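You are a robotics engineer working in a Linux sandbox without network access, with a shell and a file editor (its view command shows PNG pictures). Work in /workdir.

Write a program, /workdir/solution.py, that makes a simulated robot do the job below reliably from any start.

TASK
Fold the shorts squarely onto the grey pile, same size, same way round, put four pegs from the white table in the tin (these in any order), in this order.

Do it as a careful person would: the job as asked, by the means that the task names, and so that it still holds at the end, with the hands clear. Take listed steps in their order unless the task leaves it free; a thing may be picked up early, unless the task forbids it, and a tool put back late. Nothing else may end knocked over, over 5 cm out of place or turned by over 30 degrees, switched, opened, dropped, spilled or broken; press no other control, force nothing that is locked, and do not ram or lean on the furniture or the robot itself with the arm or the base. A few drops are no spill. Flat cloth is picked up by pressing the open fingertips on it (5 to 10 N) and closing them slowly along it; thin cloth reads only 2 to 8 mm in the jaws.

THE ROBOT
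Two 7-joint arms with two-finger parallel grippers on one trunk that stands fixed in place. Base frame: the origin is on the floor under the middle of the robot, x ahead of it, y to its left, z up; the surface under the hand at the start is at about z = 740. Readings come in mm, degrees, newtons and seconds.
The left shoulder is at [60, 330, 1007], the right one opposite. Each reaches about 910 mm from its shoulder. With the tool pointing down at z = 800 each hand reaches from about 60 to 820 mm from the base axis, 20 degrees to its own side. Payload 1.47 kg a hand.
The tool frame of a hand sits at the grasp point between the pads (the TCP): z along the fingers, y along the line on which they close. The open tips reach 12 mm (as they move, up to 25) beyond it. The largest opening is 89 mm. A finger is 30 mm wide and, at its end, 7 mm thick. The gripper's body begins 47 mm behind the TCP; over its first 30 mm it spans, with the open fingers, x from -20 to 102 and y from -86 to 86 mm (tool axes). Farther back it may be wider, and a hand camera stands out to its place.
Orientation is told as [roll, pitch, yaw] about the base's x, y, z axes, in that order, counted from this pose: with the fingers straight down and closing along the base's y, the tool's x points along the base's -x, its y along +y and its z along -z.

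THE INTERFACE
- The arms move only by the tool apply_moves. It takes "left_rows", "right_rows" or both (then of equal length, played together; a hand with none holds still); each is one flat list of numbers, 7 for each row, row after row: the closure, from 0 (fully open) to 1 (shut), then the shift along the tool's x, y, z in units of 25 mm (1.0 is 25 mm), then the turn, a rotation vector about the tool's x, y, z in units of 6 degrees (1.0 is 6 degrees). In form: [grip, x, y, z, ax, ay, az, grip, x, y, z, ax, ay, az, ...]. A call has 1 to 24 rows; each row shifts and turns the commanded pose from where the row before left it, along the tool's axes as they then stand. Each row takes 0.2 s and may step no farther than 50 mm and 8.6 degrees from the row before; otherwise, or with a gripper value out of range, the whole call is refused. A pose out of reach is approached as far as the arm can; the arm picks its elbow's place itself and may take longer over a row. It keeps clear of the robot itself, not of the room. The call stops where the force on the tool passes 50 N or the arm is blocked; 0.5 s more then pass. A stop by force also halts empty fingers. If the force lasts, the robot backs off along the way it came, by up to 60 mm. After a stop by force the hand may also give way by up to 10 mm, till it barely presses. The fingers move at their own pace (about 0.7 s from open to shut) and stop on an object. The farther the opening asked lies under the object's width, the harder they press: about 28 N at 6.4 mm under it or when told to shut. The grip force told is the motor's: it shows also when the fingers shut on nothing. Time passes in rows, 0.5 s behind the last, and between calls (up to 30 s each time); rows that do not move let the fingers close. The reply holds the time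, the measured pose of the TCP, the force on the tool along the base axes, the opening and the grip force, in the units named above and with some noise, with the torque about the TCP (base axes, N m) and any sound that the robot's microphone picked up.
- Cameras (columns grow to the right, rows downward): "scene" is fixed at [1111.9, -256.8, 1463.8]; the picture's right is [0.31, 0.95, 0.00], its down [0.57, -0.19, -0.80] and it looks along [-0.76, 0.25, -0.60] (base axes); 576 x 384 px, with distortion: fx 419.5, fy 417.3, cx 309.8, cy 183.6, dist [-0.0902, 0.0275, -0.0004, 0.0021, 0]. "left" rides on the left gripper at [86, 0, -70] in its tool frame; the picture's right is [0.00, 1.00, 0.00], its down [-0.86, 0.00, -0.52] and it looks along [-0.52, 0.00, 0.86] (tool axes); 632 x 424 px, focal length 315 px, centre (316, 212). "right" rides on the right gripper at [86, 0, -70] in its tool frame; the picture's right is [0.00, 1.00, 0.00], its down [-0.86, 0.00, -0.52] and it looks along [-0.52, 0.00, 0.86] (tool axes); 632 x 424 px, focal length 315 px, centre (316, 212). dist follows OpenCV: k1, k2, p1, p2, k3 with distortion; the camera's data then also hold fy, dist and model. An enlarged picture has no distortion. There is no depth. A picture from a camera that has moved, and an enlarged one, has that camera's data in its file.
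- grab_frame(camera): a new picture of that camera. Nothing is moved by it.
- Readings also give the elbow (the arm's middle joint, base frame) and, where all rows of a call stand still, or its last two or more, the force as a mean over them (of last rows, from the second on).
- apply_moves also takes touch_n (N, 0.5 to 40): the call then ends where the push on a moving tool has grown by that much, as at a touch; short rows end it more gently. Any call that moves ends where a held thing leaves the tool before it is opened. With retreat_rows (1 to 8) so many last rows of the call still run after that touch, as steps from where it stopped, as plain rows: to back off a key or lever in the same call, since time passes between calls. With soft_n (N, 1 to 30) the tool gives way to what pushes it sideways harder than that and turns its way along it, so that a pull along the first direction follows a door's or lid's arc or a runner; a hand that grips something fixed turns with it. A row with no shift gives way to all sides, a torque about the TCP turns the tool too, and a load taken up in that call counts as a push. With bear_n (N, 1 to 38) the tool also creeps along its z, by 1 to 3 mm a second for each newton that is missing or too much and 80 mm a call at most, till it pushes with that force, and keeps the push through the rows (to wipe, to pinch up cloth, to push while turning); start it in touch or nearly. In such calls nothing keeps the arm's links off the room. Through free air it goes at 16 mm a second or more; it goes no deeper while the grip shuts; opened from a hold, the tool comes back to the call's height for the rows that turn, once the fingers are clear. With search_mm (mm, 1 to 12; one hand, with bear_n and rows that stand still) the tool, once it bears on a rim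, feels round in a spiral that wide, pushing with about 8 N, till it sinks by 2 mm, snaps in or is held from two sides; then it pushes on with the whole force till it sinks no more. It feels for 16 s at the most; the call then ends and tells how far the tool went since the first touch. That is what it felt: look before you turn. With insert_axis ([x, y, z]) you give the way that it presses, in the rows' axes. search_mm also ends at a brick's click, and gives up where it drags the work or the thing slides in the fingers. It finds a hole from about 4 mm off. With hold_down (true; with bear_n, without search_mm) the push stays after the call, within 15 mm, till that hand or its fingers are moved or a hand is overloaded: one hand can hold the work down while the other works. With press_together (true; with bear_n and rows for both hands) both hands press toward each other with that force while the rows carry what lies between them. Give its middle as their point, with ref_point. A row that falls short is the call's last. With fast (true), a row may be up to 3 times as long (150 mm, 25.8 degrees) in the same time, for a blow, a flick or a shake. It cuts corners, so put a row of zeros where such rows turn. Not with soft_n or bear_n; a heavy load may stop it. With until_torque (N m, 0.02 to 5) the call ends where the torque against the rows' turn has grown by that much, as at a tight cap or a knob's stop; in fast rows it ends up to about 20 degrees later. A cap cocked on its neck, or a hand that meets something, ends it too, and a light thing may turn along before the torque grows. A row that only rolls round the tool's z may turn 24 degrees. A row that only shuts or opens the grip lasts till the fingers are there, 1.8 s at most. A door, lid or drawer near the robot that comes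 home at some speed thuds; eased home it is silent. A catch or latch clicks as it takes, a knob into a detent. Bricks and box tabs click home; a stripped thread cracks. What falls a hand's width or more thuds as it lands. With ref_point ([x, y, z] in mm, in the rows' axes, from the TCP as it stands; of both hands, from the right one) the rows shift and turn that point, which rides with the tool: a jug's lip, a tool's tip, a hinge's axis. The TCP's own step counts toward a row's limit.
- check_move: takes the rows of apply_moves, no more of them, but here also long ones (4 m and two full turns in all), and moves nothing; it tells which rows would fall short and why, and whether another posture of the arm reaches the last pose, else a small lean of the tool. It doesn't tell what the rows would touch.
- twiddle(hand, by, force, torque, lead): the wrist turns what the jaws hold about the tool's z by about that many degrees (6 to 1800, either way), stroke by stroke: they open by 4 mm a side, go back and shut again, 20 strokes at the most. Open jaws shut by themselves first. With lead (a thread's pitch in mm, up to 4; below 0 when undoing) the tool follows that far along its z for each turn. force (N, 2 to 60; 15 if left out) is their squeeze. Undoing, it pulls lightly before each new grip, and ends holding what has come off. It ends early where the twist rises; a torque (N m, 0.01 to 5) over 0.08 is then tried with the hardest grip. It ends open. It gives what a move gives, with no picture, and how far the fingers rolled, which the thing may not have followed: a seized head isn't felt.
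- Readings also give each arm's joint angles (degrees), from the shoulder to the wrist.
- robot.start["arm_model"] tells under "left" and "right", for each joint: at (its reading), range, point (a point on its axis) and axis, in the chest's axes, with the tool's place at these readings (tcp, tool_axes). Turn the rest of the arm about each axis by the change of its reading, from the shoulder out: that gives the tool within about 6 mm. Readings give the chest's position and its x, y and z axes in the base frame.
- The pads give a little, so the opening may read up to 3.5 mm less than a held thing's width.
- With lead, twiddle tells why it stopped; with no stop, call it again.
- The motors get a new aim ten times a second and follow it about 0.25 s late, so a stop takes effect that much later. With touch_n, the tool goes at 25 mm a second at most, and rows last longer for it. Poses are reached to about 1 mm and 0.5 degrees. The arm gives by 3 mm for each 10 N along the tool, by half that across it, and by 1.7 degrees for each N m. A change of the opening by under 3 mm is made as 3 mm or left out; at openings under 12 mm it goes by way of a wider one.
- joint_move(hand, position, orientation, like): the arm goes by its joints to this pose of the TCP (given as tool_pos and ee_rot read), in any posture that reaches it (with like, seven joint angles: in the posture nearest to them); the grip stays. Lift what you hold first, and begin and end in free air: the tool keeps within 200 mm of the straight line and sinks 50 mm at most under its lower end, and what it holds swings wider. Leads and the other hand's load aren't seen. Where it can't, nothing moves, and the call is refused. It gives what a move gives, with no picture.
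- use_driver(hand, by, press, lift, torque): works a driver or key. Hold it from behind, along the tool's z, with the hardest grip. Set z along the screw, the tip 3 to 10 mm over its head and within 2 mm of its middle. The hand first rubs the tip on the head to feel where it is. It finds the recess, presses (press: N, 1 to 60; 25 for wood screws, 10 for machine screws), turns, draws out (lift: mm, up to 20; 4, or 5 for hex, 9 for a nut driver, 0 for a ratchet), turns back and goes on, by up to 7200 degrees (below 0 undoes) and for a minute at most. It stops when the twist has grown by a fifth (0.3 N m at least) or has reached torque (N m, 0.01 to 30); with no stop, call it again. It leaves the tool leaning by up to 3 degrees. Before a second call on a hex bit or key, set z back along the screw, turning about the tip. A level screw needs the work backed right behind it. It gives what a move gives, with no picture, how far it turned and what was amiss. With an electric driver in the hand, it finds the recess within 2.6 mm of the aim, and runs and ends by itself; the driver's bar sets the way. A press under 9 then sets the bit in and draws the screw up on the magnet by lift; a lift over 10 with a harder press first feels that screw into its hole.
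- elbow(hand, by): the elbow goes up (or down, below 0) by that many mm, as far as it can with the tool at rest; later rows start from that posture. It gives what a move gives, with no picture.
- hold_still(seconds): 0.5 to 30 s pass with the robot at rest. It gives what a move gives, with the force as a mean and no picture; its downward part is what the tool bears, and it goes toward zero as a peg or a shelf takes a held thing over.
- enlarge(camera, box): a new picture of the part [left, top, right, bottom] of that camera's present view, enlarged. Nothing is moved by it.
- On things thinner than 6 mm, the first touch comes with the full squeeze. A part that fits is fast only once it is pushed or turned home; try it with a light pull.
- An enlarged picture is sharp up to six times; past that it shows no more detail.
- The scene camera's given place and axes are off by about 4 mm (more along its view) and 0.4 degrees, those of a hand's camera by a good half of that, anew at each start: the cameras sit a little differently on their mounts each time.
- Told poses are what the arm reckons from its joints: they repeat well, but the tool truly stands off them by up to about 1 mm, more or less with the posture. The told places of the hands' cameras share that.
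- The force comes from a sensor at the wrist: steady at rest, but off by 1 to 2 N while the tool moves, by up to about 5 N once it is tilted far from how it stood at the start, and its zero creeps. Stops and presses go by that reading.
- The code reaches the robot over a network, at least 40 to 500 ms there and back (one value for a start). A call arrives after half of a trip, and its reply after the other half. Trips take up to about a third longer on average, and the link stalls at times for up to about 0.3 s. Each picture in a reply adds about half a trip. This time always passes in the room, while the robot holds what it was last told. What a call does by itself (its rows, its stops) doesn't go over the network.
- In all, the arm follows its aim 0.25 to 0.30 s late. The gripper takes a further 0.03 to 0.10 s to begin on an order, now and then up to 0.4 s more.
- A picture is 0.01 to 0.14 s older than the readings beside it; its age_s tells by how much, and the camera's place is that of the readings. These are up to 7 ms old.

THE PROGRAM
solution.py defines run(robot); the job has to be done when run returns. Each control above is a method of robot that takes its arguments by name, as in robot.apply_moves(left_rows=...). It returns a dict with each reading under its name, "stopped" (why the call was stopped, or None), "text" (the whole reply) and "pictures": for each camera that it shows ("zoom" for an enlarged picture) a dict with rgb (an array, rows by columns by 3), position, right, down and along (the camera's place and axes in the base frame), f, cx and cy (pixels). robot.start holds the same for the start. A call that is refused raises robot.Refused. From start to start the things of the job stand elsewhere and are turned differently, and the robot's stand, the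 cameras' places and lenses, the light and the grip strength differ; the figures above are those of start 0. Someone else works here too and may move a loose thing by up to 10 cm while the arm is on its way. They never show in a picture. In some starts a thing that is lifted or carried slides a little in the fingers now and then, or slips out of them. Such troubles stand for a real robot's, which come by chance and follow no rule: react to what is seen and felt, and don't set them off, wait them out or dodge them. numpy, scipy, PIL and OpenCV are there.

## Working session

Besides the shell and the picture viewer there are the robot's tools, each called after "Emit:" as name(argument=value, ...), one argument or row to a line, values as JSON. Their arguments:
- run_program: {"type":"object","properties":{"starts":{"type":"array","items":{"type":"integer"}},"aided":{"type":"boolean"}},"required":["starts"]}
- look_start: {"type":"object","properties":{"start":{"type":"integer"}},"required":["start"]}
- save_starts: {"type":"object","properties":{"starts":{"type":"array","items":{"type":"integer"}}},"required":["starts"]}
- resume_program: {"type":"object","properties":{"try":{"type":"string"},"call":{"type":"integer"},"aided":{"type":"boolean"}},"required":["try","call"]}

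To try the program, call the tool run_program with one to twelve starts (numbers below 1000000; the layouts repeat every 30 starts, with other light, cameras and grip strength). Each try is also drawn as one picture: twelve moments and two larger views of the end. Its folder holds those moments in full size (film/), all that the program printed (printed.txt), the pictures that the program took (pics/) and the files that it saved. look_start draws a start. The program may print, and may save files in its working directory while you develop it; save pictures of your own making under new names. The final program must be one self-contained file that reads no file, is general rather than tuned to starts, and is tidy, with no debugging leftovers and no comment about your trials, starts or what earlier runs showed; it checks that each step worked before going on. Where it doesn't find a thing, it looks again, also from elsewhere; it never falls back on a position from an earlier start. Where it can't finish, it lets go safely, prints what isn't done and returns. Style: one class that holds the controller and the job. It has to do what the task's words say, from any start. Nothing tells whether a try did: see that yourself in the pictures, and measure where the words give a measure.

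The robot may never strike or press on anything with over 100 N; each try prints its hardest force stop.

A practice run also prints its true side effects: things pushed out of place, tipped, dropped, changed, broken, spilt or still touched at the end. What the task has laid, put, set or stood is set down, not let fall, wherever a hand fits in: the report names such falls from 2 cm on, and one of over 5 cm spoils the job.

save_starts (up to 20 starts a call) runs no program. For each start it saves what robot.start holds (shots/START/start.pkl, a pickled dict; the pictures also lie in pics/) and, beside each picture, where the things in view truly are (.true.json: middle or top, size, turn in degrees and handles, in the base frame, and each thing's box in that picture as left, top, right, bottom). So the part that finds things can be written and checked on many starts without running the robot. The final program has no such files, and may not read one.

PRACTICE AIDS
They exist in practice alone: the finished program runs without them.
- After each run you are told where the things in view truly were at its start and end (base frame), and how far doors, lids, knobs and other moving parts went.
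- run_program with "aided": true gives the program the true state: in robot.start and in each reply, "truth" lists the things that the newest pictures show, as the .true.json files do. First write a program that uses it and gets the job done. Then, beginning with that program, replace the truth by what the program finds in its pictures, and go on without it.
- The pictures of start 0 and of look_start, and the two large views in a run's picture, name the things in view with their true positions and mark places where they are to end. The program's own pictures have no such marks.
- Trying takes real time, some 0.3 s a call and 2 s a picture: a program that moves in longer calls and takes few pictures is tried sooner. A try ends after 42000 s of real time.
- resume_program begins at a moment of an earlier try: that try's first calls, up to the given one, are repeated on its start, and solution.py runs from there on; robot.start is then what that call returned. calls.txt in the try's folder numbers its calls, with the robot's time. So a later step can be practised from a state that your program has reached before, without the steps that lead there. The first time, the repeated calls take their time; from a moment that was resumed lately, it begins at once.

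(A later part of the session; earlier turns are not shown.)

```bash
cd /workdir; cp src/sol.py src/sol_v14.py; sed -n 316,376p src/sol.py; echo ......; sed -n 620,1003p src/sol.py
```

```text
    def top_view(self, view, mask, z):
        return (self.warp(view, mask, z) > 127).astype(np.uint8)

    def solids(self, view, colour, height):
        """Boxes round the footprints of the upright things of one colour that stand on the table."""
        mask = cv2.morphologyEx(view[colour], cv2.MORPH_CLOSE, np.ones((7, 7), np.uint8))
        boxes = []
        for contour in cv2.findContours(mask, cv2.RETR_EXTERNAL, cv2.CHAIN_APPROX_SIMPLE)[0]:
            if cv2.contourArea(contour) < 25:
                continue
            patch = cv2.fillConvexPoly(np.zeros_like(mask), cv2.convexHull(contour), 255)
            rim = (cv2.dilate(patch, np.ones((15, 15), np.uint8)) > patch) & (view['clear'] > 0)
            if (view['dull'] | view['blue'])[rim].sum() < 0.35 * 255 * rim.sum():
                continue
            base = self.top_view(view, patch, TABLE + 2) & self.top_view(view, patch, TABLE + height - 2)
            for outline in outlines(base, 150)[:1]:
                centre, size, yaw = cv2.minAreaRect(outline.astype(np.float32))
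                if size[0] < size[1]:
                    size, yaw = size[::-1], yaw + 90
                left, top, width, depth = cv2.boundingRect(contour)
                whole = min(left, top) > 0 and left + width < mask.shape[1] and top + depth < mask.shape[0]
                boxes.append({'centre': np.array(centre), 'size': np.array(size), 'yaw': wrap(yaw, 180),
                              'outline': outline, 'whole': whole})
        return boxes

    def find_tin(self, view):
        tins = [box for box in self.solids(view, 'red', TIN_HEIGHT) if 100 < box['size'][1] <= box['size'][0] < 140]
        return min(tins, key=lambda box: box['size'][0] - box['size'][1], default=None)

    def find_pegs(self, view):
        pegs = [box for box in self.solids(view, 'yellow', PEG_HEIGHT) if 30 < box['size'][0] < 160]
        for peg in pegs:
            moments = cv2.moments(peg['outline'].astype(np.float32))
            peg['whole'] &= bool(58 < peg['size'][0] < 90 and peg['size'][1] > 13)
            peg['yaw'] = azimuth_of((moments['mu20'] - moments['mu02'], 2 * moments['mu11'])) / 2
        return pegs

    def cloth_outline(self, views, z):
        """The largest blue patch, with what a finger or an arm in the view has cut off from it."""
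        mask = np.maximum.reduce([self.top_view(view, view['blue'], z) for view in views])
        parts = outlines(cv2.morphologyEx(mask, cv2.MORPH_OPEN, np.ones((3, 3), np.uint8)), 8000)
        near = [part for part in parts if cdist(part[::5], parts[0][::5]).min() < 110]
        return np.vstack(near) if near else None

    def find_flat_shorts(self, views):
        """The spread shorts: a frame on the middle of the hem, x toward the waistband, and their outline."""
        outline = self.cloth_outline(views, TABLE + 5)
        if outline is None:
            return None
        yaw = 0.0
        for _ in range(3):
            hem = [outline[np.argmax(outline @ heading(yaw + side)[:2])] for side in (135, -135)]
            waist = [outline[np.argmax(outline @ heading(yaw + side)[:2])] for side in (30, -30)]
            centre = np.mean(hem, axis=0)
            axis = np.mean(waist, axis=0) - centre
            yaw = azimuth_of(axis)
        width, length = np.linalg.norm(hem[0] - hem[1]), np.linalg.norm(axis)
        return {'centre': centre, 'yaw': yaw, 'outline': outline, 'hem': hem, 'length': length,
                'whole': 590 < width < 680 and 440 < length < 520 and 340 < np.linalg.norm(waist[0] - waist[1]) < 450}

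......

    def smooth_out(self, half):
        """Brushes pleats out toward the open edge, with the fingertips just above the cloth that lies flat."""
        def over(inset, height):
            key = {}
            for hand, x in (('left', 40), ('right', -170)):
                spot = place_in(half, x, self.edges(half, x)[0] + inset, TABLE + height)
                tcp, axes = reachable(hand, spot, aim(half['yaw'] - 90), 185, 635)
                key[hand] = tcp + np.abs(axes[2, :2]) @ [12, 18] * UP, axes, 30.0
            return key

        self.go(over(170, 110), over(170, 35))
        self.go(*[over(inset, 13) for inset in np.linspace(170, 18, 5)], step=15)
        self.go(over(18, 130))

    def fold_in_half(self):
        """Folds the shorts leg on leg, checks the result and returns the box round it."""
        for _ in range(3):
            self.survey()
            self.free_shorts()
            middle = self.fold_lengthwise()
            if middle is None:
                self.let_go()
                continue
            half = self.measure_for_pile(middle)
            if np.all(np.abs(half['size'] - HALF_SIZE) < 60):
                if half['pleated']:
                    self.smooth_out(half)
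                    half = self.measure_for_pile(middle)
                return self.measure_for_pile(middle) if self.nudge_pile(half) else half
        raise RuntimeError('the shorts could not be folded leg on leg')

    # ---------------------------------------------------------------- second fold: across, onto the pile

    def measure_for_pile(self, middle):
        """Finds the half-folded shorts and the pile to their right; returns the shorts' box."""
        spots = {'left': middle, 'right': place_in(self.shorts, 270, -470, 0)}
        for height in (340, 380, 420):
            for hand in ('right', 'left'):
                self.travel(hand, *self.look_pose(hand, spots[hand], -90, height)[:2], elbow_out=20)
            self.go({hand: (None, None, OPEN) for hand in HANDS})
            views = [self.look(hand) for hand in HANDS]
            outline = self.cloth_outline(views, TABLE + 10)
            self.pile = self.find_pile(views[1], spots['right'], self.shorts['yaw'], 130) or self.pile
            if outline is not None and self.pile:
                yaw = (self.shorts['yaw'] + square_yaw(outline, self.shorts['yaw'])) / 2
                return {**box_around(outline, yaw), 'pleated': self.pleat_length(views[0], yaw) > 150}
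            rough = self.find_pile(self.look('scene'), spots['right'], self.shorts['yaw'], 300)
            spots['right'] = rough['centre'] if rough else spots['right'] + [40, -30, 0]
        raise RuntimeError('the grey pile was not found')

    def pile_distance(self):
        """From the left shoulder to the corner of the pile where that hand will end."""
        return np.linalg.norm(place_in(self.pile, *self.pile['size'] * [-0.5, 0.5], PILE_TOP) - SHOULDER['left'])

    def nudge_pile(self, half):
        """Pushes a pile that lies at the very end of the left arm's reach up to 32 mm toward that arm."""
        way = min(self.pile_distance() - 880, box_distance(self.pile, half['outline']).min() - 10, 32)
        if way < 10:
            return False

        def pushed(by, rise=0.0):
            point = place_in(self.pile, -12, by - 169, TABLE - 4 + rise)
            return {'right': (*reachable('right', point, aim(self.pile['yaw'] - 95)), OPEN)}

        self.go(pushed(-15, 100), pushed(-15, 40))
        if self.go(pushed(-15), step=5, touch_n=5):
            self.go(pushed(way), step=5, touch_n=15)
        back = 15 * heading(self.pile['yaw'] - 90)
        self.go(*[{'right': self.shifted('right', back + rise * UP)} for rise in (0, 110)])
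        return True

    def take_crease(self, half, drop, opening):
        """Pinches all layers with both hands, this far from the waistband; returns the left grip's place across."""
        x = half['size'][0] / 2 - drop
        straight = np.median([self.edges(half, x + further)[1] for further in (30, 60, 90, 120)])
        right = self.edges(half, x)[0] + 34
        inset = np.interp(self.pile_distance(), [860, 900], [25, 2])
        across = {'left': max(straight - inset, right + 200), 'right': right}
        azimuth = half['yaw'] - 90
        spots = {hand: place_in(half, x, across[hand], TABLE + 6) for hand in HANDS}
        grips = {hand: (spot, aim(azimuth, least_lean(hand, spot, azimuth)), opening) for hand, spot in spots.items()}
        for attempt in range(3):
            self.pinch(grips, 9 + 2 * attempt, 10, False)
            if all(self.holds(hand, 6.5) for hand in HANDS):
                return across['left']
            self.go({hand: (None, None, opening) for hand in HANDS})
        raise RuntimeError('the half-folded shorts could not be pinched up')

    def follow_pile(self):
        """Notes if the pile has moved; from its right, where the camera now is, its side makes it seem nearer."""
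        seen = self.find_pile(self.look('right'), self.pile['centre'], self.pile['yaw'], 110)
        if seen:
            seen['centre'] = place_in(seen, -2, 6, 0)[:2]
            if np.linalg.norm(seen['centre'] - self.pile['centre']) > 9 or abs(seen['yaw'] - self.pile['yaw']) > 2.5:
                self.pile = seen

    def fold_onto_pile(self, half):
        """Lifts the shorts by their crease, so that both ends hang down, and lays them on the pile waistband up."""
        opening = 78.0
        drop, pleat = self.pile['size'][0] - 9, opening / 2 - 5
        hang = drop - pleat
        across = self.take_crease(half, drop, opening) - np.interp(self.pile_distance(), [720, 780], [8, 11])
        tips = {hand: self.tip(hand) for hand in HANDS}
        span = np.linalg.norm(tips['left'] - tips['right']) + 4
        clear = 40 * heading(half['yaw'] + 90)
        lifts = [{hand: reachable(hand, tips[hand] + clear + rise * UP, aim(half['yaw'] - 90)) for hand in HANDS}
                 for rise in (25, hang + 75)]
        if not self.go(*lifts, step=30, carrying=True):
            raise RuntimeError('the shorts slipped from the fingers')

        def laying(left_to_lay, rise, shift, least_slant=0.0):
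            """Both hands while so much cloth still hangs; the crease slants where the left arm is short."""
            frame = turn('z', self.pile['yaw'])
            x = pleat + 5 - self.pile['size'][0] / 2 + left_to_lay + shift
            foot = place_in(self.pile, x, across, PILE_TOP + 1)
            for slant in np.arange(least_slant, np.interp(left_to_lay, [0, 90], [1, 36])):
                sine, cosine = math.sin(math.radians(slant)), math.cos(math.radians(slant))
                line = frame @ [-sine, cosine, 0]
                left = foot + left_to_lay * (sine * line + cosine * UP) + rise * UP
                if np.linalg.norm((left - SHOULDER['left'])[:2]) < 860:
                    break
            left -= (left - SHOULDER['left']) * max(1 - FULL_REACH / np.linalg.norm(left - SHOULDER['left']), 0)
            axes = aim(self.pile['yaw'] + slant - 90, slant)
            return {'left': reachable('left', left, axes, far=635),
                    'right': reachable('right', left + span * (sine * UP - cosine * line), axes, far=625)}, slant

        self.go({**laying(hang, 35, -110)[0], 'rows': 12}, carrying=True)
        self.follow_pile()
        lead = 0.6 * laying(hang, 30, 0)[1] - 10      # cloth hanging from a slanted crease touches down short
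        over, slant = laying(hang, 30, lead)
        keys = [laying(rest, np.interp(rest, [0, 40, hang], [22, 5, 0]), lead * rest / hang,
                       slant * (rest / hang) ** 1.5)[0] for rest in np.linspace(hang, 0, 15)]
        if not (self.go({**over, 'rows': 6}, {'rows': 4}, carrying=True) and self.go(*keys, carrying=True)):
            raise RuntimeError('laying the shorts on the pile was interrupted')
        self.release_crease()

    def release_crease(self):
        """Lets go, drawing the fingers out backward, and pats down what the pinch has left standing."""
        back, axes = -heading(self.pile['yaw']), aim(self.pile['yaw'] - 90)
        tips = {hand: self.tip(hand) for hand in HANDS}

        def above(far, height):
            return {hand: (*reachable(hand, at_height(tip + far * back, PILE_TOP + height), axes, 190, 640), 10.0)
                    for hand, tip in tips.items()}

        self.go({**{hand: (self.tcp(hand) + 8 * back, None, 32.0) for hand in HANDS}, 'rows': 2},
                *[{hand: self.shifted(hand, far * back + rise * UP) for hand in HANDS}
                  for far, rise in ((12, 16), (30, 40), (30, 80))], step=10)
        for far, height in ((10, 16), (25, 10)):
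            self.go(above(far, 70), above(far, height + 15), step=25)
            self.go(above(far, height), step=5, touch_n=8)
            self.go(above(far, 70), step=15)

    def laid_outline(self):
        """The outline of the laid shorts in the frame of the pile."""
        for height in (350, 420):
            self.go({'left': (*reachable('left', place_in(self.shorts, 150, 100, TABLE + 220), aim(-45)), OPEN),
                     'right': self.look_pose('right', self.pile['centre'], -90, height)})
            outline = self.cloth_outline([self.look('right')], PILE_TOP + 10)
            if outline is not None:
                return to_frame(outline, self.pile['centre'], self.pile['yaw'])
        raise RuntimeError('the shorts were not seen on the pile')

    def draw_waistband(self, point, shift):
        """Presses two fingertips on the waistband and swings them about the crease; it follows half the way."""
        begin, end = (place_in(self.pile, *spot, PILE_TOP) for spot in (point, point + shift))
        axes = aim(self.pile['yaw'], least_lean('right', end + 30 * UP, self.pile['yaw']))
        self.go({'right': reachable('right', begin + 110 * UP, axes)})
        if self.press({'right': (begin, axes, 80.0)}, 7):
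            pose = tip_pose(at_height(end, self.tip('right')[2]), turn('z', shift[1] / 6) @ axes)
            self.go({'right': pose}, step=4, bear_n=7)
        self.go({'right': self.shifted('right', 100 * UP)}, step=20)

    def square_up(self):
        """Measures the shorts against the pile; pulling the waistband takes in what hangs over near and left."""
        for strokes_left in (2, 1, 0):
            outline = self.laid_outline()
            overhang = np.array([-outline.min(axis=0), outline.max(axis=0)]) - self.pile['size'] / 2
            corner = outline[np.argmax(outline.sum(axis=1))]
            error = np.array([0.7 * (overhang[0, 0] - overhang[1, 0]), corner[1] - self.pile['size'][1] / 2 - 2])
            if not (strokes_left and 10 < error.max() < 50):
                break
            self.draw_waistband(corner - [16, 85], np.clip(2 * error, 0, 35) * [1, -1])
        worst = np.abs(overhang).max()
        if worst > 70:
            raise RuntimeError('the shorts did not come to lie on the pile')
        if worst > 25 or overhang.max() > 18:
            print(f'Not done neatly: an edge of the shorts lies {worst:.0f} mm from that of the pile.')

    # ---------------------------------------------------------------- pegs

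    def loose_pegs(self, view):
        self.tin = self.find_tin(view) or self.tin
        return [peg for peg in self.find_pegs(view) if not self.tin or box_distance(self.tin, peg['centre']) > 0]

    def park(self, hand):
        side = 1 if hand == 'left' else -1
        if side * self.tcp(hand)[1] < 400 or self.tcp(hand)[2] < TABLE + 200:
            self.travel(hand, *reachable(hand, [400, side * 520, TABLE + 290], aim(side * 30, 15)))

    def grip_azimuth(self, hand, point, yaw):
        """Of the two ways along this yaw, the one that points away from the shoulder."""
        bearing = azimuth_of(point[:2] - SHOULDER[hand][:2])
        return bearing + wrap(yaw - bearing, 180)

    def peg_grip(self, hand, peg, azimuth=None):
        """The least awkward grip on a peg, and how awkward it is: leaning sideways, a finger tends to ride over it."""
        if azimuth is None:
            azimuth = self.grip_azimuth(hand, peg['centre'], peg['yaw'])
        tilt = sum(14 * side for side in (1, -1)
                   if box_distance(self.pile, peg['centre'] + side * 60 * heading(azimuth + 90)[:2]) < 15)
        misses = sum(who == hand and np.linalg.norm(where - peg['centre']) < 40 for who, where in self.misses)
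        choices = []
        for lean in (0, 15, 30):
            tcp, axes = reachable(hand, at_height(peg['centre'], TABLE + 6), aim(azimuth, lean) @ turn('x', tilt), 185)
            room = np.linalg.norm((tcp - WRIST_BEHIND * axes[:, 2] - SHOULDER[OTHER[hand]])[:2])
            awkward = np.degrees(np.arcsin(np.abs(axes[2, :2]))) @ [0.4, 1] + max(215 - room, 0) / 2 + 15 * misses
            choices.append((awkward + max(stretch(hand, tcp, axes) - 630, 0), tcp, axes))
        return min(choices, key=lambda choice: choice[0])

    def hover(self, hand, pose, opening):
        """Goes to a pose; close to its own shoulder the arm gets there only with the elbow turned out."""
        if np.linalg.norm(pose[0] - self.tcp(hand)) > 130 or (pose[1] * self.axes(hand)).sum() < 2:
            self.swing(hand, *pose, elbow_out=np.interp(stretch(hand, *pose), [150, 230, 300], [80, 50, 0]))
        self.go({hand: (*pose, opening)})

    def close_in(self, hand, peg):
        """Hovers close above a peg, following it if it has been moved, and returns where it is now."""
        found = True
        for looks_left in (3, 2, 1, 0):
            axes = self.peg_grip(hand, peg)[2] @ turn('y', 0 if found else 12)
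            above = at_height(peg['centre'], TABLE + (130 if found else 300))
            self.hover(hand, reachable(hand, above, axes, near=200), 60.0)
            nearest = min(self.loose_pegs(self.look(hand)), default=None,
                          key=lambda other: np.linalg.norm(other['centre'] - peg['centre']))
            if found and nearest and np.linalg.norm(nearest['centre'] - peg['centre']) < 40:
                if nearest['whole'] or not looks_left:
                    return nearest
            found, peg = nearest is not None, nearest or peg
        return None

    def grip_peg(self, hand, peg):
        """Grips a peg across its middle and lifts it."""
        facing = azimuth_of(self.axes(hand)[:, 1]) + 90
        _, tcp, axes = self.peg_grip(hand, peg, facing + wrap(peg['yaw'] - facing, 180))
        back, slope = -axes[:, 2], np.abs(axes[2, :2]).sum()
        if not self.go({hand: (tcp + 70 * back, axes, 36.0)}, {hand: (tcp + 22 * back,)}):
            self.go({hand: self.shifted(hand, 80 * UP)})
            return
        self.go({hand: (tcp + 20 * slope * back,)}, step=5, touch_n=6)
        if np.linalg.norm(self.tcp(hand) - tcp) < 7 + 20 * slope:
            self.go({hand: (tcp + 10 * slope * back, None, 0.0), 'rows': 3})
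        if self.gap(hand) > 30:
            self.go({hand: (None, None, 42.0)})
        self.go({hand: (tcp + 50 * back,)}, {hand: (tcp + 50 * back + 80 * UP,)}, carrying=True)

    def lay_flat(self, hand, peg):
        """A peg that looks much too short stands on its end: a light push at its top lays it down."""
        inward = azimuth_of(place_in(self.shorts, 240, 0, 0)[:2] - peg['centre'])
        push = heading(inward + wrap(peg['yaw'] - inward, 180))
        tcp, axes = reachable(hand, at_height(peg['centre'], TABLE + 56) - 55 * push, self.axes(hand), near=185)
        self.go({hand: (tcp + 70 * UP, axes, 12.0)})
        if self.go({hand: (tcp,)}, step=5, touch_n=5):
            self.go({hand: (tcp + 85 * push,)}, step=5, touch_n=5)
        self.go({hand: self.shifted(hand, 75 * UP)})

    def pick_peg(self, hand, peg):
        """Tries for a peg once more if it was moved or missed, and notes where a hand has failed."""
        for _ in range(2):
            seen = self.close_in(hand, peg)
            if seen and seen['size'][0] < 55:
                self.lay_flat(hand, seen)
                seen = self.close_in(hand, seen)
            if seen is None:
                break
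            self.grip_peg(hand, seen)
            if self.holds(hand, 8):
                return True
            peg = seen
        self.misses.append((hand, peg['centre']))
        return False

    def set_down(self, hand, spot, yaw, clearance):
        """Lowers the held peg onto the spot until it touches, and lets go; False if it never got there."""
        tcp, axes = reachable(hand, spot + 6 * UP, aim(self.grip_azimuth(hand, spot, yaw)), near=185)
        if not self.go({hand: (tcp + (clearance + 45) * UP, axes)}, {hand: (tcp + clearance * UP,)}, carrying=True):
            return False
        for depth, step in ((6, 5), (-6, 2)):
            if not self.go({hand: (tcp + depth * UP,)}, step=step, carrying=True, touch_n=4):
                break
        landed = self.tcp(hand)[2] - tcp[2] < PEG_HEIGHT + 4
        if landed:
            self.go({hand: (None, None, self.gap(hand) + 12)})
        self.go({hand: (at_height(self.tcp(hand), tcp[2] + 120),)})
        return landed

    def lay_aside(self, hand):
        """Lays the held peg on a free spot in the middle of the table, and looks for it if it is lost on the way."""
        across = -0.6 * self.shorts['centre'][1]
        others = [thing['centre'] for thing in self.pegs + [self.tin] if thing]
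        spots = [place_in(self.shorts, x, across + y, TABLE) for y in (0, 70) for x in (110, 210, 310)]
        spot = max(spots, key=lambda s: min([95] + [np.linalg.norm(s[:2] - other) for other in others]))
        self.travel(hand, *reachable(hand, spot + 110 * UP, aim(self.grip_azimuth(hand, spot, 0))))
        if self.holds(hand, 8) and self.set_down(hand, spot, 0, 14):
            self.pegs.append({'centre': spot[:2], 'yaw': 0.0})
        else:
            self.let_go()
            self.scan(hand, [(160, across - 60)])

    def put_in_tin(self):
        """Lays the held peg in the tin: two side by side on its floor, the next two across them."""
        layer, side = divmod(self.in_tin % PEG_COUNT, 2)
        for offset in (19, 12):
            self.locate_tin(90 * layer)
            if not self.holds('left', 8):
                return
            yaw = wrap(self.tin['yaw'], 90) + 90 * layer
            spot = at_height(self.tin['centre'], TABLE + TIN_FLOOR + layer * PEG_HEIGHT)
            spot += (1 - 2 * side) * offset * heading(yaw + 90)
            if self.set_down('left', spot, yaw, TABLE + TIN_HEIGHT + 6 - spot[2]):
                self.in_tin += 1
                return

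    def scan(self, hand, spots):
        """Notes the pegs that the hand sees lying loose round some spots on the table."""
        for x, y in spots:
            spot = place_in(self.shorts, x, y, 0)
            azimuth = azimuth_of(spot - SHOULDER[hand]) + (45 if hand == 'left' else 0)
            self.travel(hand, *self.look_pose(hand, spot, azimuth, 330)[:2])
            self.go({hand: (None, None, OPEN)})
            self.pegs += [peg for peg in self.loose_pegs(self.look(hand))
                          if all(np.linalg.norm(peg['centre'] - other['centre']) > 30 for other in self.pegs)]

    def hand_for(self, peg):
        return 'right' if self.peg_grip('right', peg)[0] + 4 < self.peg_grip('left', peg)[0] else 'left'

    def gather_pegs(self):
        """The left hand fills the tin; the right hand first passes over the pegs that suit it better."""
        for attempt in range(5):
            self.pegs = []
            self.scan('left', [(220, 300), (480, 150)][:2 if attempt else 1])
            self.park('left')
            self.scan('right', [(120, -420), (150, -130), (480, -330)][:3 if attempt else 1])
            for peg in [peg for peg in self.pegs if self.hand_for(peg) == 'right']:
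                if self.pick_peg('right', peg):
                    self.pegs = [other for other in self.pegs if other is not peg]
                    self.lay_aside('right')
            self.park('right')
            for peg in [peg for peg in self.pegs if self.hand_for(peg) == 'left']:
                if self.pick_peg('left', peg):
                    self.put_in_tin()
                if self.holds('left', 8):
                    self.lay_aside('left')
            self.locate_tin()
            if self.in_tin >= PEG_COUNT and not self.loose_pegs(self.look('left')):
                return
        raise RuntimeError(f'only {self.in_tin} of {PEG_COUNT} pegs were put in the tin')

    # ---------------------------------------------------------------- the job

    def let_go(self):
        """Lowers whatever a hand still holds until it touches, opens, and lifts both hands clear."""
        holding = list(filter(self.holds, HANDS))
        if holding:
            self.go({hand: self.shifted(hand, (TABLE + 10 - self.tip(hand)[2]) * UP) for hand in holding},
                    step=6, touch_n=5)
            self.go({hand: (None, None, 34.0) for hand in holding})
        self.go({hand: self.shifted(hand, max(TABLE + 150 - self.tip(hand)[2], 0) * UP) for hand in HANDS})

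    def run(self):
        left_to_do = ['fold the shorts onto the pile', 'put the pegs in the tin']
        try:
            self.fold_onto_pile(self.fold_in_half())
            self.square_up()
            left_to_do.pop(0)
            self.gather_pegs()
        except (RuntimeError, self.robot.Refused) as trouble:
            print(f'Not done: {" and ".join(left_to_do)}; {trouble}.')
            self.let_go()


def run(robot):
    Job(robot).run()
```

Emit:
resume_program(
  try="050_start200176",
  call=18,
  aided=true,
)

```text
start 200176: the program ran to its end; ended at 120 s after 42 calls; force stops 0; side effects: none; picture: runs/093_start200176/film.png
truly, at the start (base frame, mm): blue shorts middle [613.0, 20.0, 742.0], its own corners (two of the hem, then the upper outer ends) [[375.0, 338.0, 745.0], [375.0, -297.0, 745.0], [855.0, -178.0, 746.0], [854.0, 215.0, 750.0]], the middle of its top edge [855.0, 20.0, 742.0], 100% lying open; peg middle [368.0, 390.0, 748.0], turned 48.0 degrees; peg tin top [612.0, 418.0, 744.0], turned -85.0 degrees; peg middle [387.0, -317.0, 748.0], turned -5.0 degrees; peg middle [467.0, -353.0, 748.0], turned -74.0 degrees; peg middle [463.0, 357.0, 748.0], turned -13.0 degrees; tin middle [612.0, 418.0, 762.0], turned -85.0 degrees
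truly, at the end (base frame, mm): blue shorts middle [635.0, -437.0, 782.0], its own corners (two of the hem, then the upper outer ends) [[681.0, -588.0, 773.0], [718.0, -605.0, 753.0], [781.0, -482.0, 775.0], [776.0, -478.0, 789.0]], the middle of its top edge [767.0, -289.0, 783.0], 31% lying open; peg middle [368.0, 390.0, 748.0], turned 48.0 degrees; peg tin top [612.0, 418.0, 744.0], turned -85.0 degrees; peg middle [387.0, -317.0, 748.0], turned -5.0 degrees; peg middle [467.0, -353.0, 748.0], turned -74.0 degrees; peg middle [463.0, 357.0, 748.0], turned -13.0 degrees; folded grey shorts middle [645.0, -452.0, 764.0], turned -90.0 degrees; folded grey shorts middle [650.0, -446.0, 748.0], turned -93.0 degrees; tin middle [612.0, 418.0, 762.0], turned -85.0 degrees
before top 775.0 [[28, -285], [5, -312], [482, -191], [473, -186]] [481.0, 4.0] [88.7, 88.4]
after top 765.0 [[20, -314], [5, -312], [482, -191], [476, -189]] [481.0, 2.0] [88.7, 88.4]
[479.94315622 318.19922963] -0.17248320177473142 False
```

```bash
cd /workdir; python tmp/tv.py 093; ls runs/093*/pics; cat tmp/tv.py tmp/hv.py; ls runs | tail -5
```

```text
093_start200176 pile [645.0, -452.0, 764.0] -90.0 n,r,f,l [-3.  2. -1. 14.] size [-4. 15.] top 799.0 [[36, -136], [73, -153], [137, -28], [134, -18]] [119. 168.]
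093_start200176 pile [645.0, -452.0, 764.0] -90.0 n,r,f,l [-2.  2. -3.  6.] size [-5.  8.] top 799.0 [[36, -136], [73, -153], [136, -30], [131, -26]] [122. 163.]
031_left.json
031_left.png
032_right.json
032_right.png
033_left.json
033_left.png
042_left.json
042_left.png
043_right.json
043_right.png
044_left.json
044_left.png
054_right.json
054_right.png
068_right.json
068_right.png
079_right.json
079_right.png
# shows every laid_outline picture of aided resumes against the true pile
import sys,glob,json,pickle,cv2,numpy as np
sys.path.insert(0,'/workdir/src')
from sol import *
class R: start={'left_finger_gap':89,'right_finger_gap':89}
j=Job(R); rows=[]; half=np.array([139,158.5])
def crop(p,v,c,yaw,z,w,h):
    im=j.warp(v,p['rgb'],z); Rm=turn('z',yaw)[:2,:2]
    A=Rm@np.array([[0,-1],[-1,0.]]); b=c-MAP_ORIGIN-A@[w/2,h/2]
    return cv2.warpAffine(im,np.c_[A,b],(w,h),flags=cv2.INTER_LINEAR|cv2.WARP_INVERSE_MAP)[...,::-1].copy()
for d in sorted(sum((glob.glob(f'runs/{a}_*') for a in sys.argv[1:]),[])):
  for f in sorted(glob.glob(d+'/laid_outline_right*.pkl'),key=lambda f:int(f.split('_')[-1][:-4])):
    p,T,_=pickle.load(open(f,'rb'))
    G=[t for t in T if t['name']=='folded grey shorts']; S=[t for t in T if t['name']=='blue shorts'][0]
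    if not G:
        sys.path.insert(0,'/workdir/tmp'); from ends import E
        (x,y,a),_=E[int(d.split('start')[1])]; G=[{'centre':[x,y,0],'yaw':a}]
    G=max(G,key=lambda t:t['centre'][2]); c,yaw=np.array(G['centre'][:2]),G['yaw']+90
    v=j.sort_pixels(p,'right'); o=to_frame(j.cloth_outline([v],PILE_TOP+10),c,yaw)
    print(d[5:],'pile',G['centre'],G['yaw'],'n,r,f,l',(np.concatenate([-o.min(0),o.max(0)])-np.tile(half,2)).round(),'size',(np.ptp(o,axis=0)-2*half).round(),'top',S['top_z'],to_frame(S['own_corners'],c,yaw).round().astype(int).tolist(),to_frame(S['neck'],c,yaw).round())
    t=crop(p,v,c,yaw,PILE_TOP+10,390,360); cv2.rectangle(t,(195-158,180-139),(195+158,180+139),(0,255,255),1); cv2.putText(t,d[5:],(4,16),0,0.55,(0,0,255),2)
    rows.append(t)
n=min(4,len(rows))
while len(rows)%n: rows.append(rows[0]*0)
cv2.imwrite('tmp/a.png',np.vstack([np.hstack(rows[i:i+n]) for i in range(0,len(rows),n)]))
import sys,glob,pickle,cv2,numpy as np
sys.path.insert(0,'/workdir/src')
from sol import *
class R: start={'left_finger_gap':89,'right_finger_gap':89}
j=Job(R)
def crop(p,v,c,yaw,z,w,h):
    im=j.warp(v,p['rgb'],z); Rm=turn('z',yaw)[:2,:2]
    A=Rm@np.array([[0,-1],[-1,0.]]); b=c-MAP_ORIGIN-A@[w/2,h/2]
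    return cv2.warpAffine(im,np.c_[A,b],(w,h),flags=cv2.INTER_LINEAR|cv2.WARP_INVERSE_MAP)[...,::-1].copy()
num=lambda f:int(f.split('_')[-1][:-4])
rows=[]
for d in (sorted(sum((glob.glob(f'runs/{a}_*') for a in sys.argv[1:]),[])) or [sorted(glob.glob('runs/*'))[-1]]):
    t=[]
    for f in sorted(glob.glob(d+'/*.pkl'),key=num):
        p=pickle.load(open(f,'rb'))[0]; n=f.split('/')[-1]
        if n.startswith('measure_for_pile_left'):
            v=j.sort_pixels(p,'left'); o=j.cloth_outline([v],TABLE+10); t.append(cv2.resize(crop(p,v,(o.min(0)+o.max(0))/2,0,TABLE+12,450,560),(308,384)))
        elif n.startswith('rep_scene') and len(t)<0: t.append(p['rgb'][:,100:500,::-1])
        elif n.startswith(('misfit_right','laid_outline_right')):
            v=j.sort_pixels(p,'right'); o=j.cloth_outline([v],PILE_TOP+10); t.append(crop(p,v,(o.min(0)+o.max(0))/2,0,PILE_TOP+10,400,384))
    t=[cv2.copyMakeBorder(x,0,0,0,400-x.shape[1],0) for x in t]
    while len(t)%5: t.append(t[0]*0)
    rows+=[np.hstack(t[i:i+5]) for i in range(0,len(t),5)]
cv2.imwrite('tmp/a.png',np.vstack(rows))
089_start162194
090_start186119
091_start461584
092_start716569
093_start200176
```

View /workdir/runs/093_start200176/film.png

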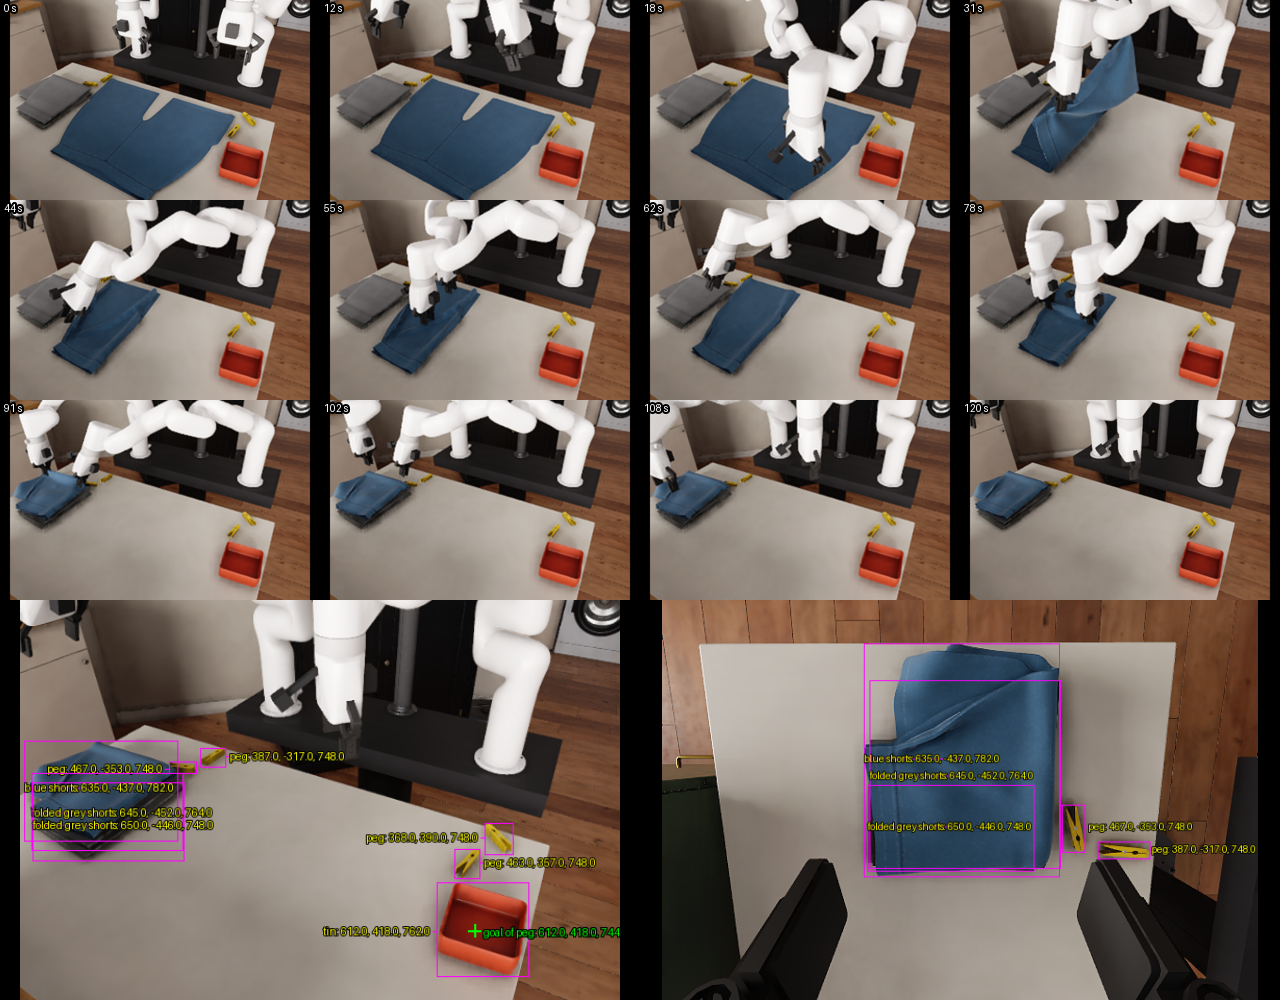

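```bash
cd /workdir; cp src/sol.py solution.py; python -m pyflakes solution.py; python - <<'E'
import random,glob
used={int(d.split('start')[1]) for d in glob.glob('runs/*_start*')}|{int(d.split('/')[1]) for d in glob.glob('shots/*') if d.split('/')[1].isdigit()}
r=random.SystemRandom(); out=[]
while len(out)<12:
    s=r.randrange(1000,1000000)
    if s not in used and s not in out: out.append(s)
print(out,[s%30 for s in out])
E
python tmp/hv.py 093
```

```text
[566055, 35072, 12930, 85576, 616909, 168654, 745672, 408944, 345488, 12939, 6985, 440535] [15, 2, 0, 16, 19, 24, 22, 14, 8, 9, 25, 15]
python3.13: No module named pyflakes
```

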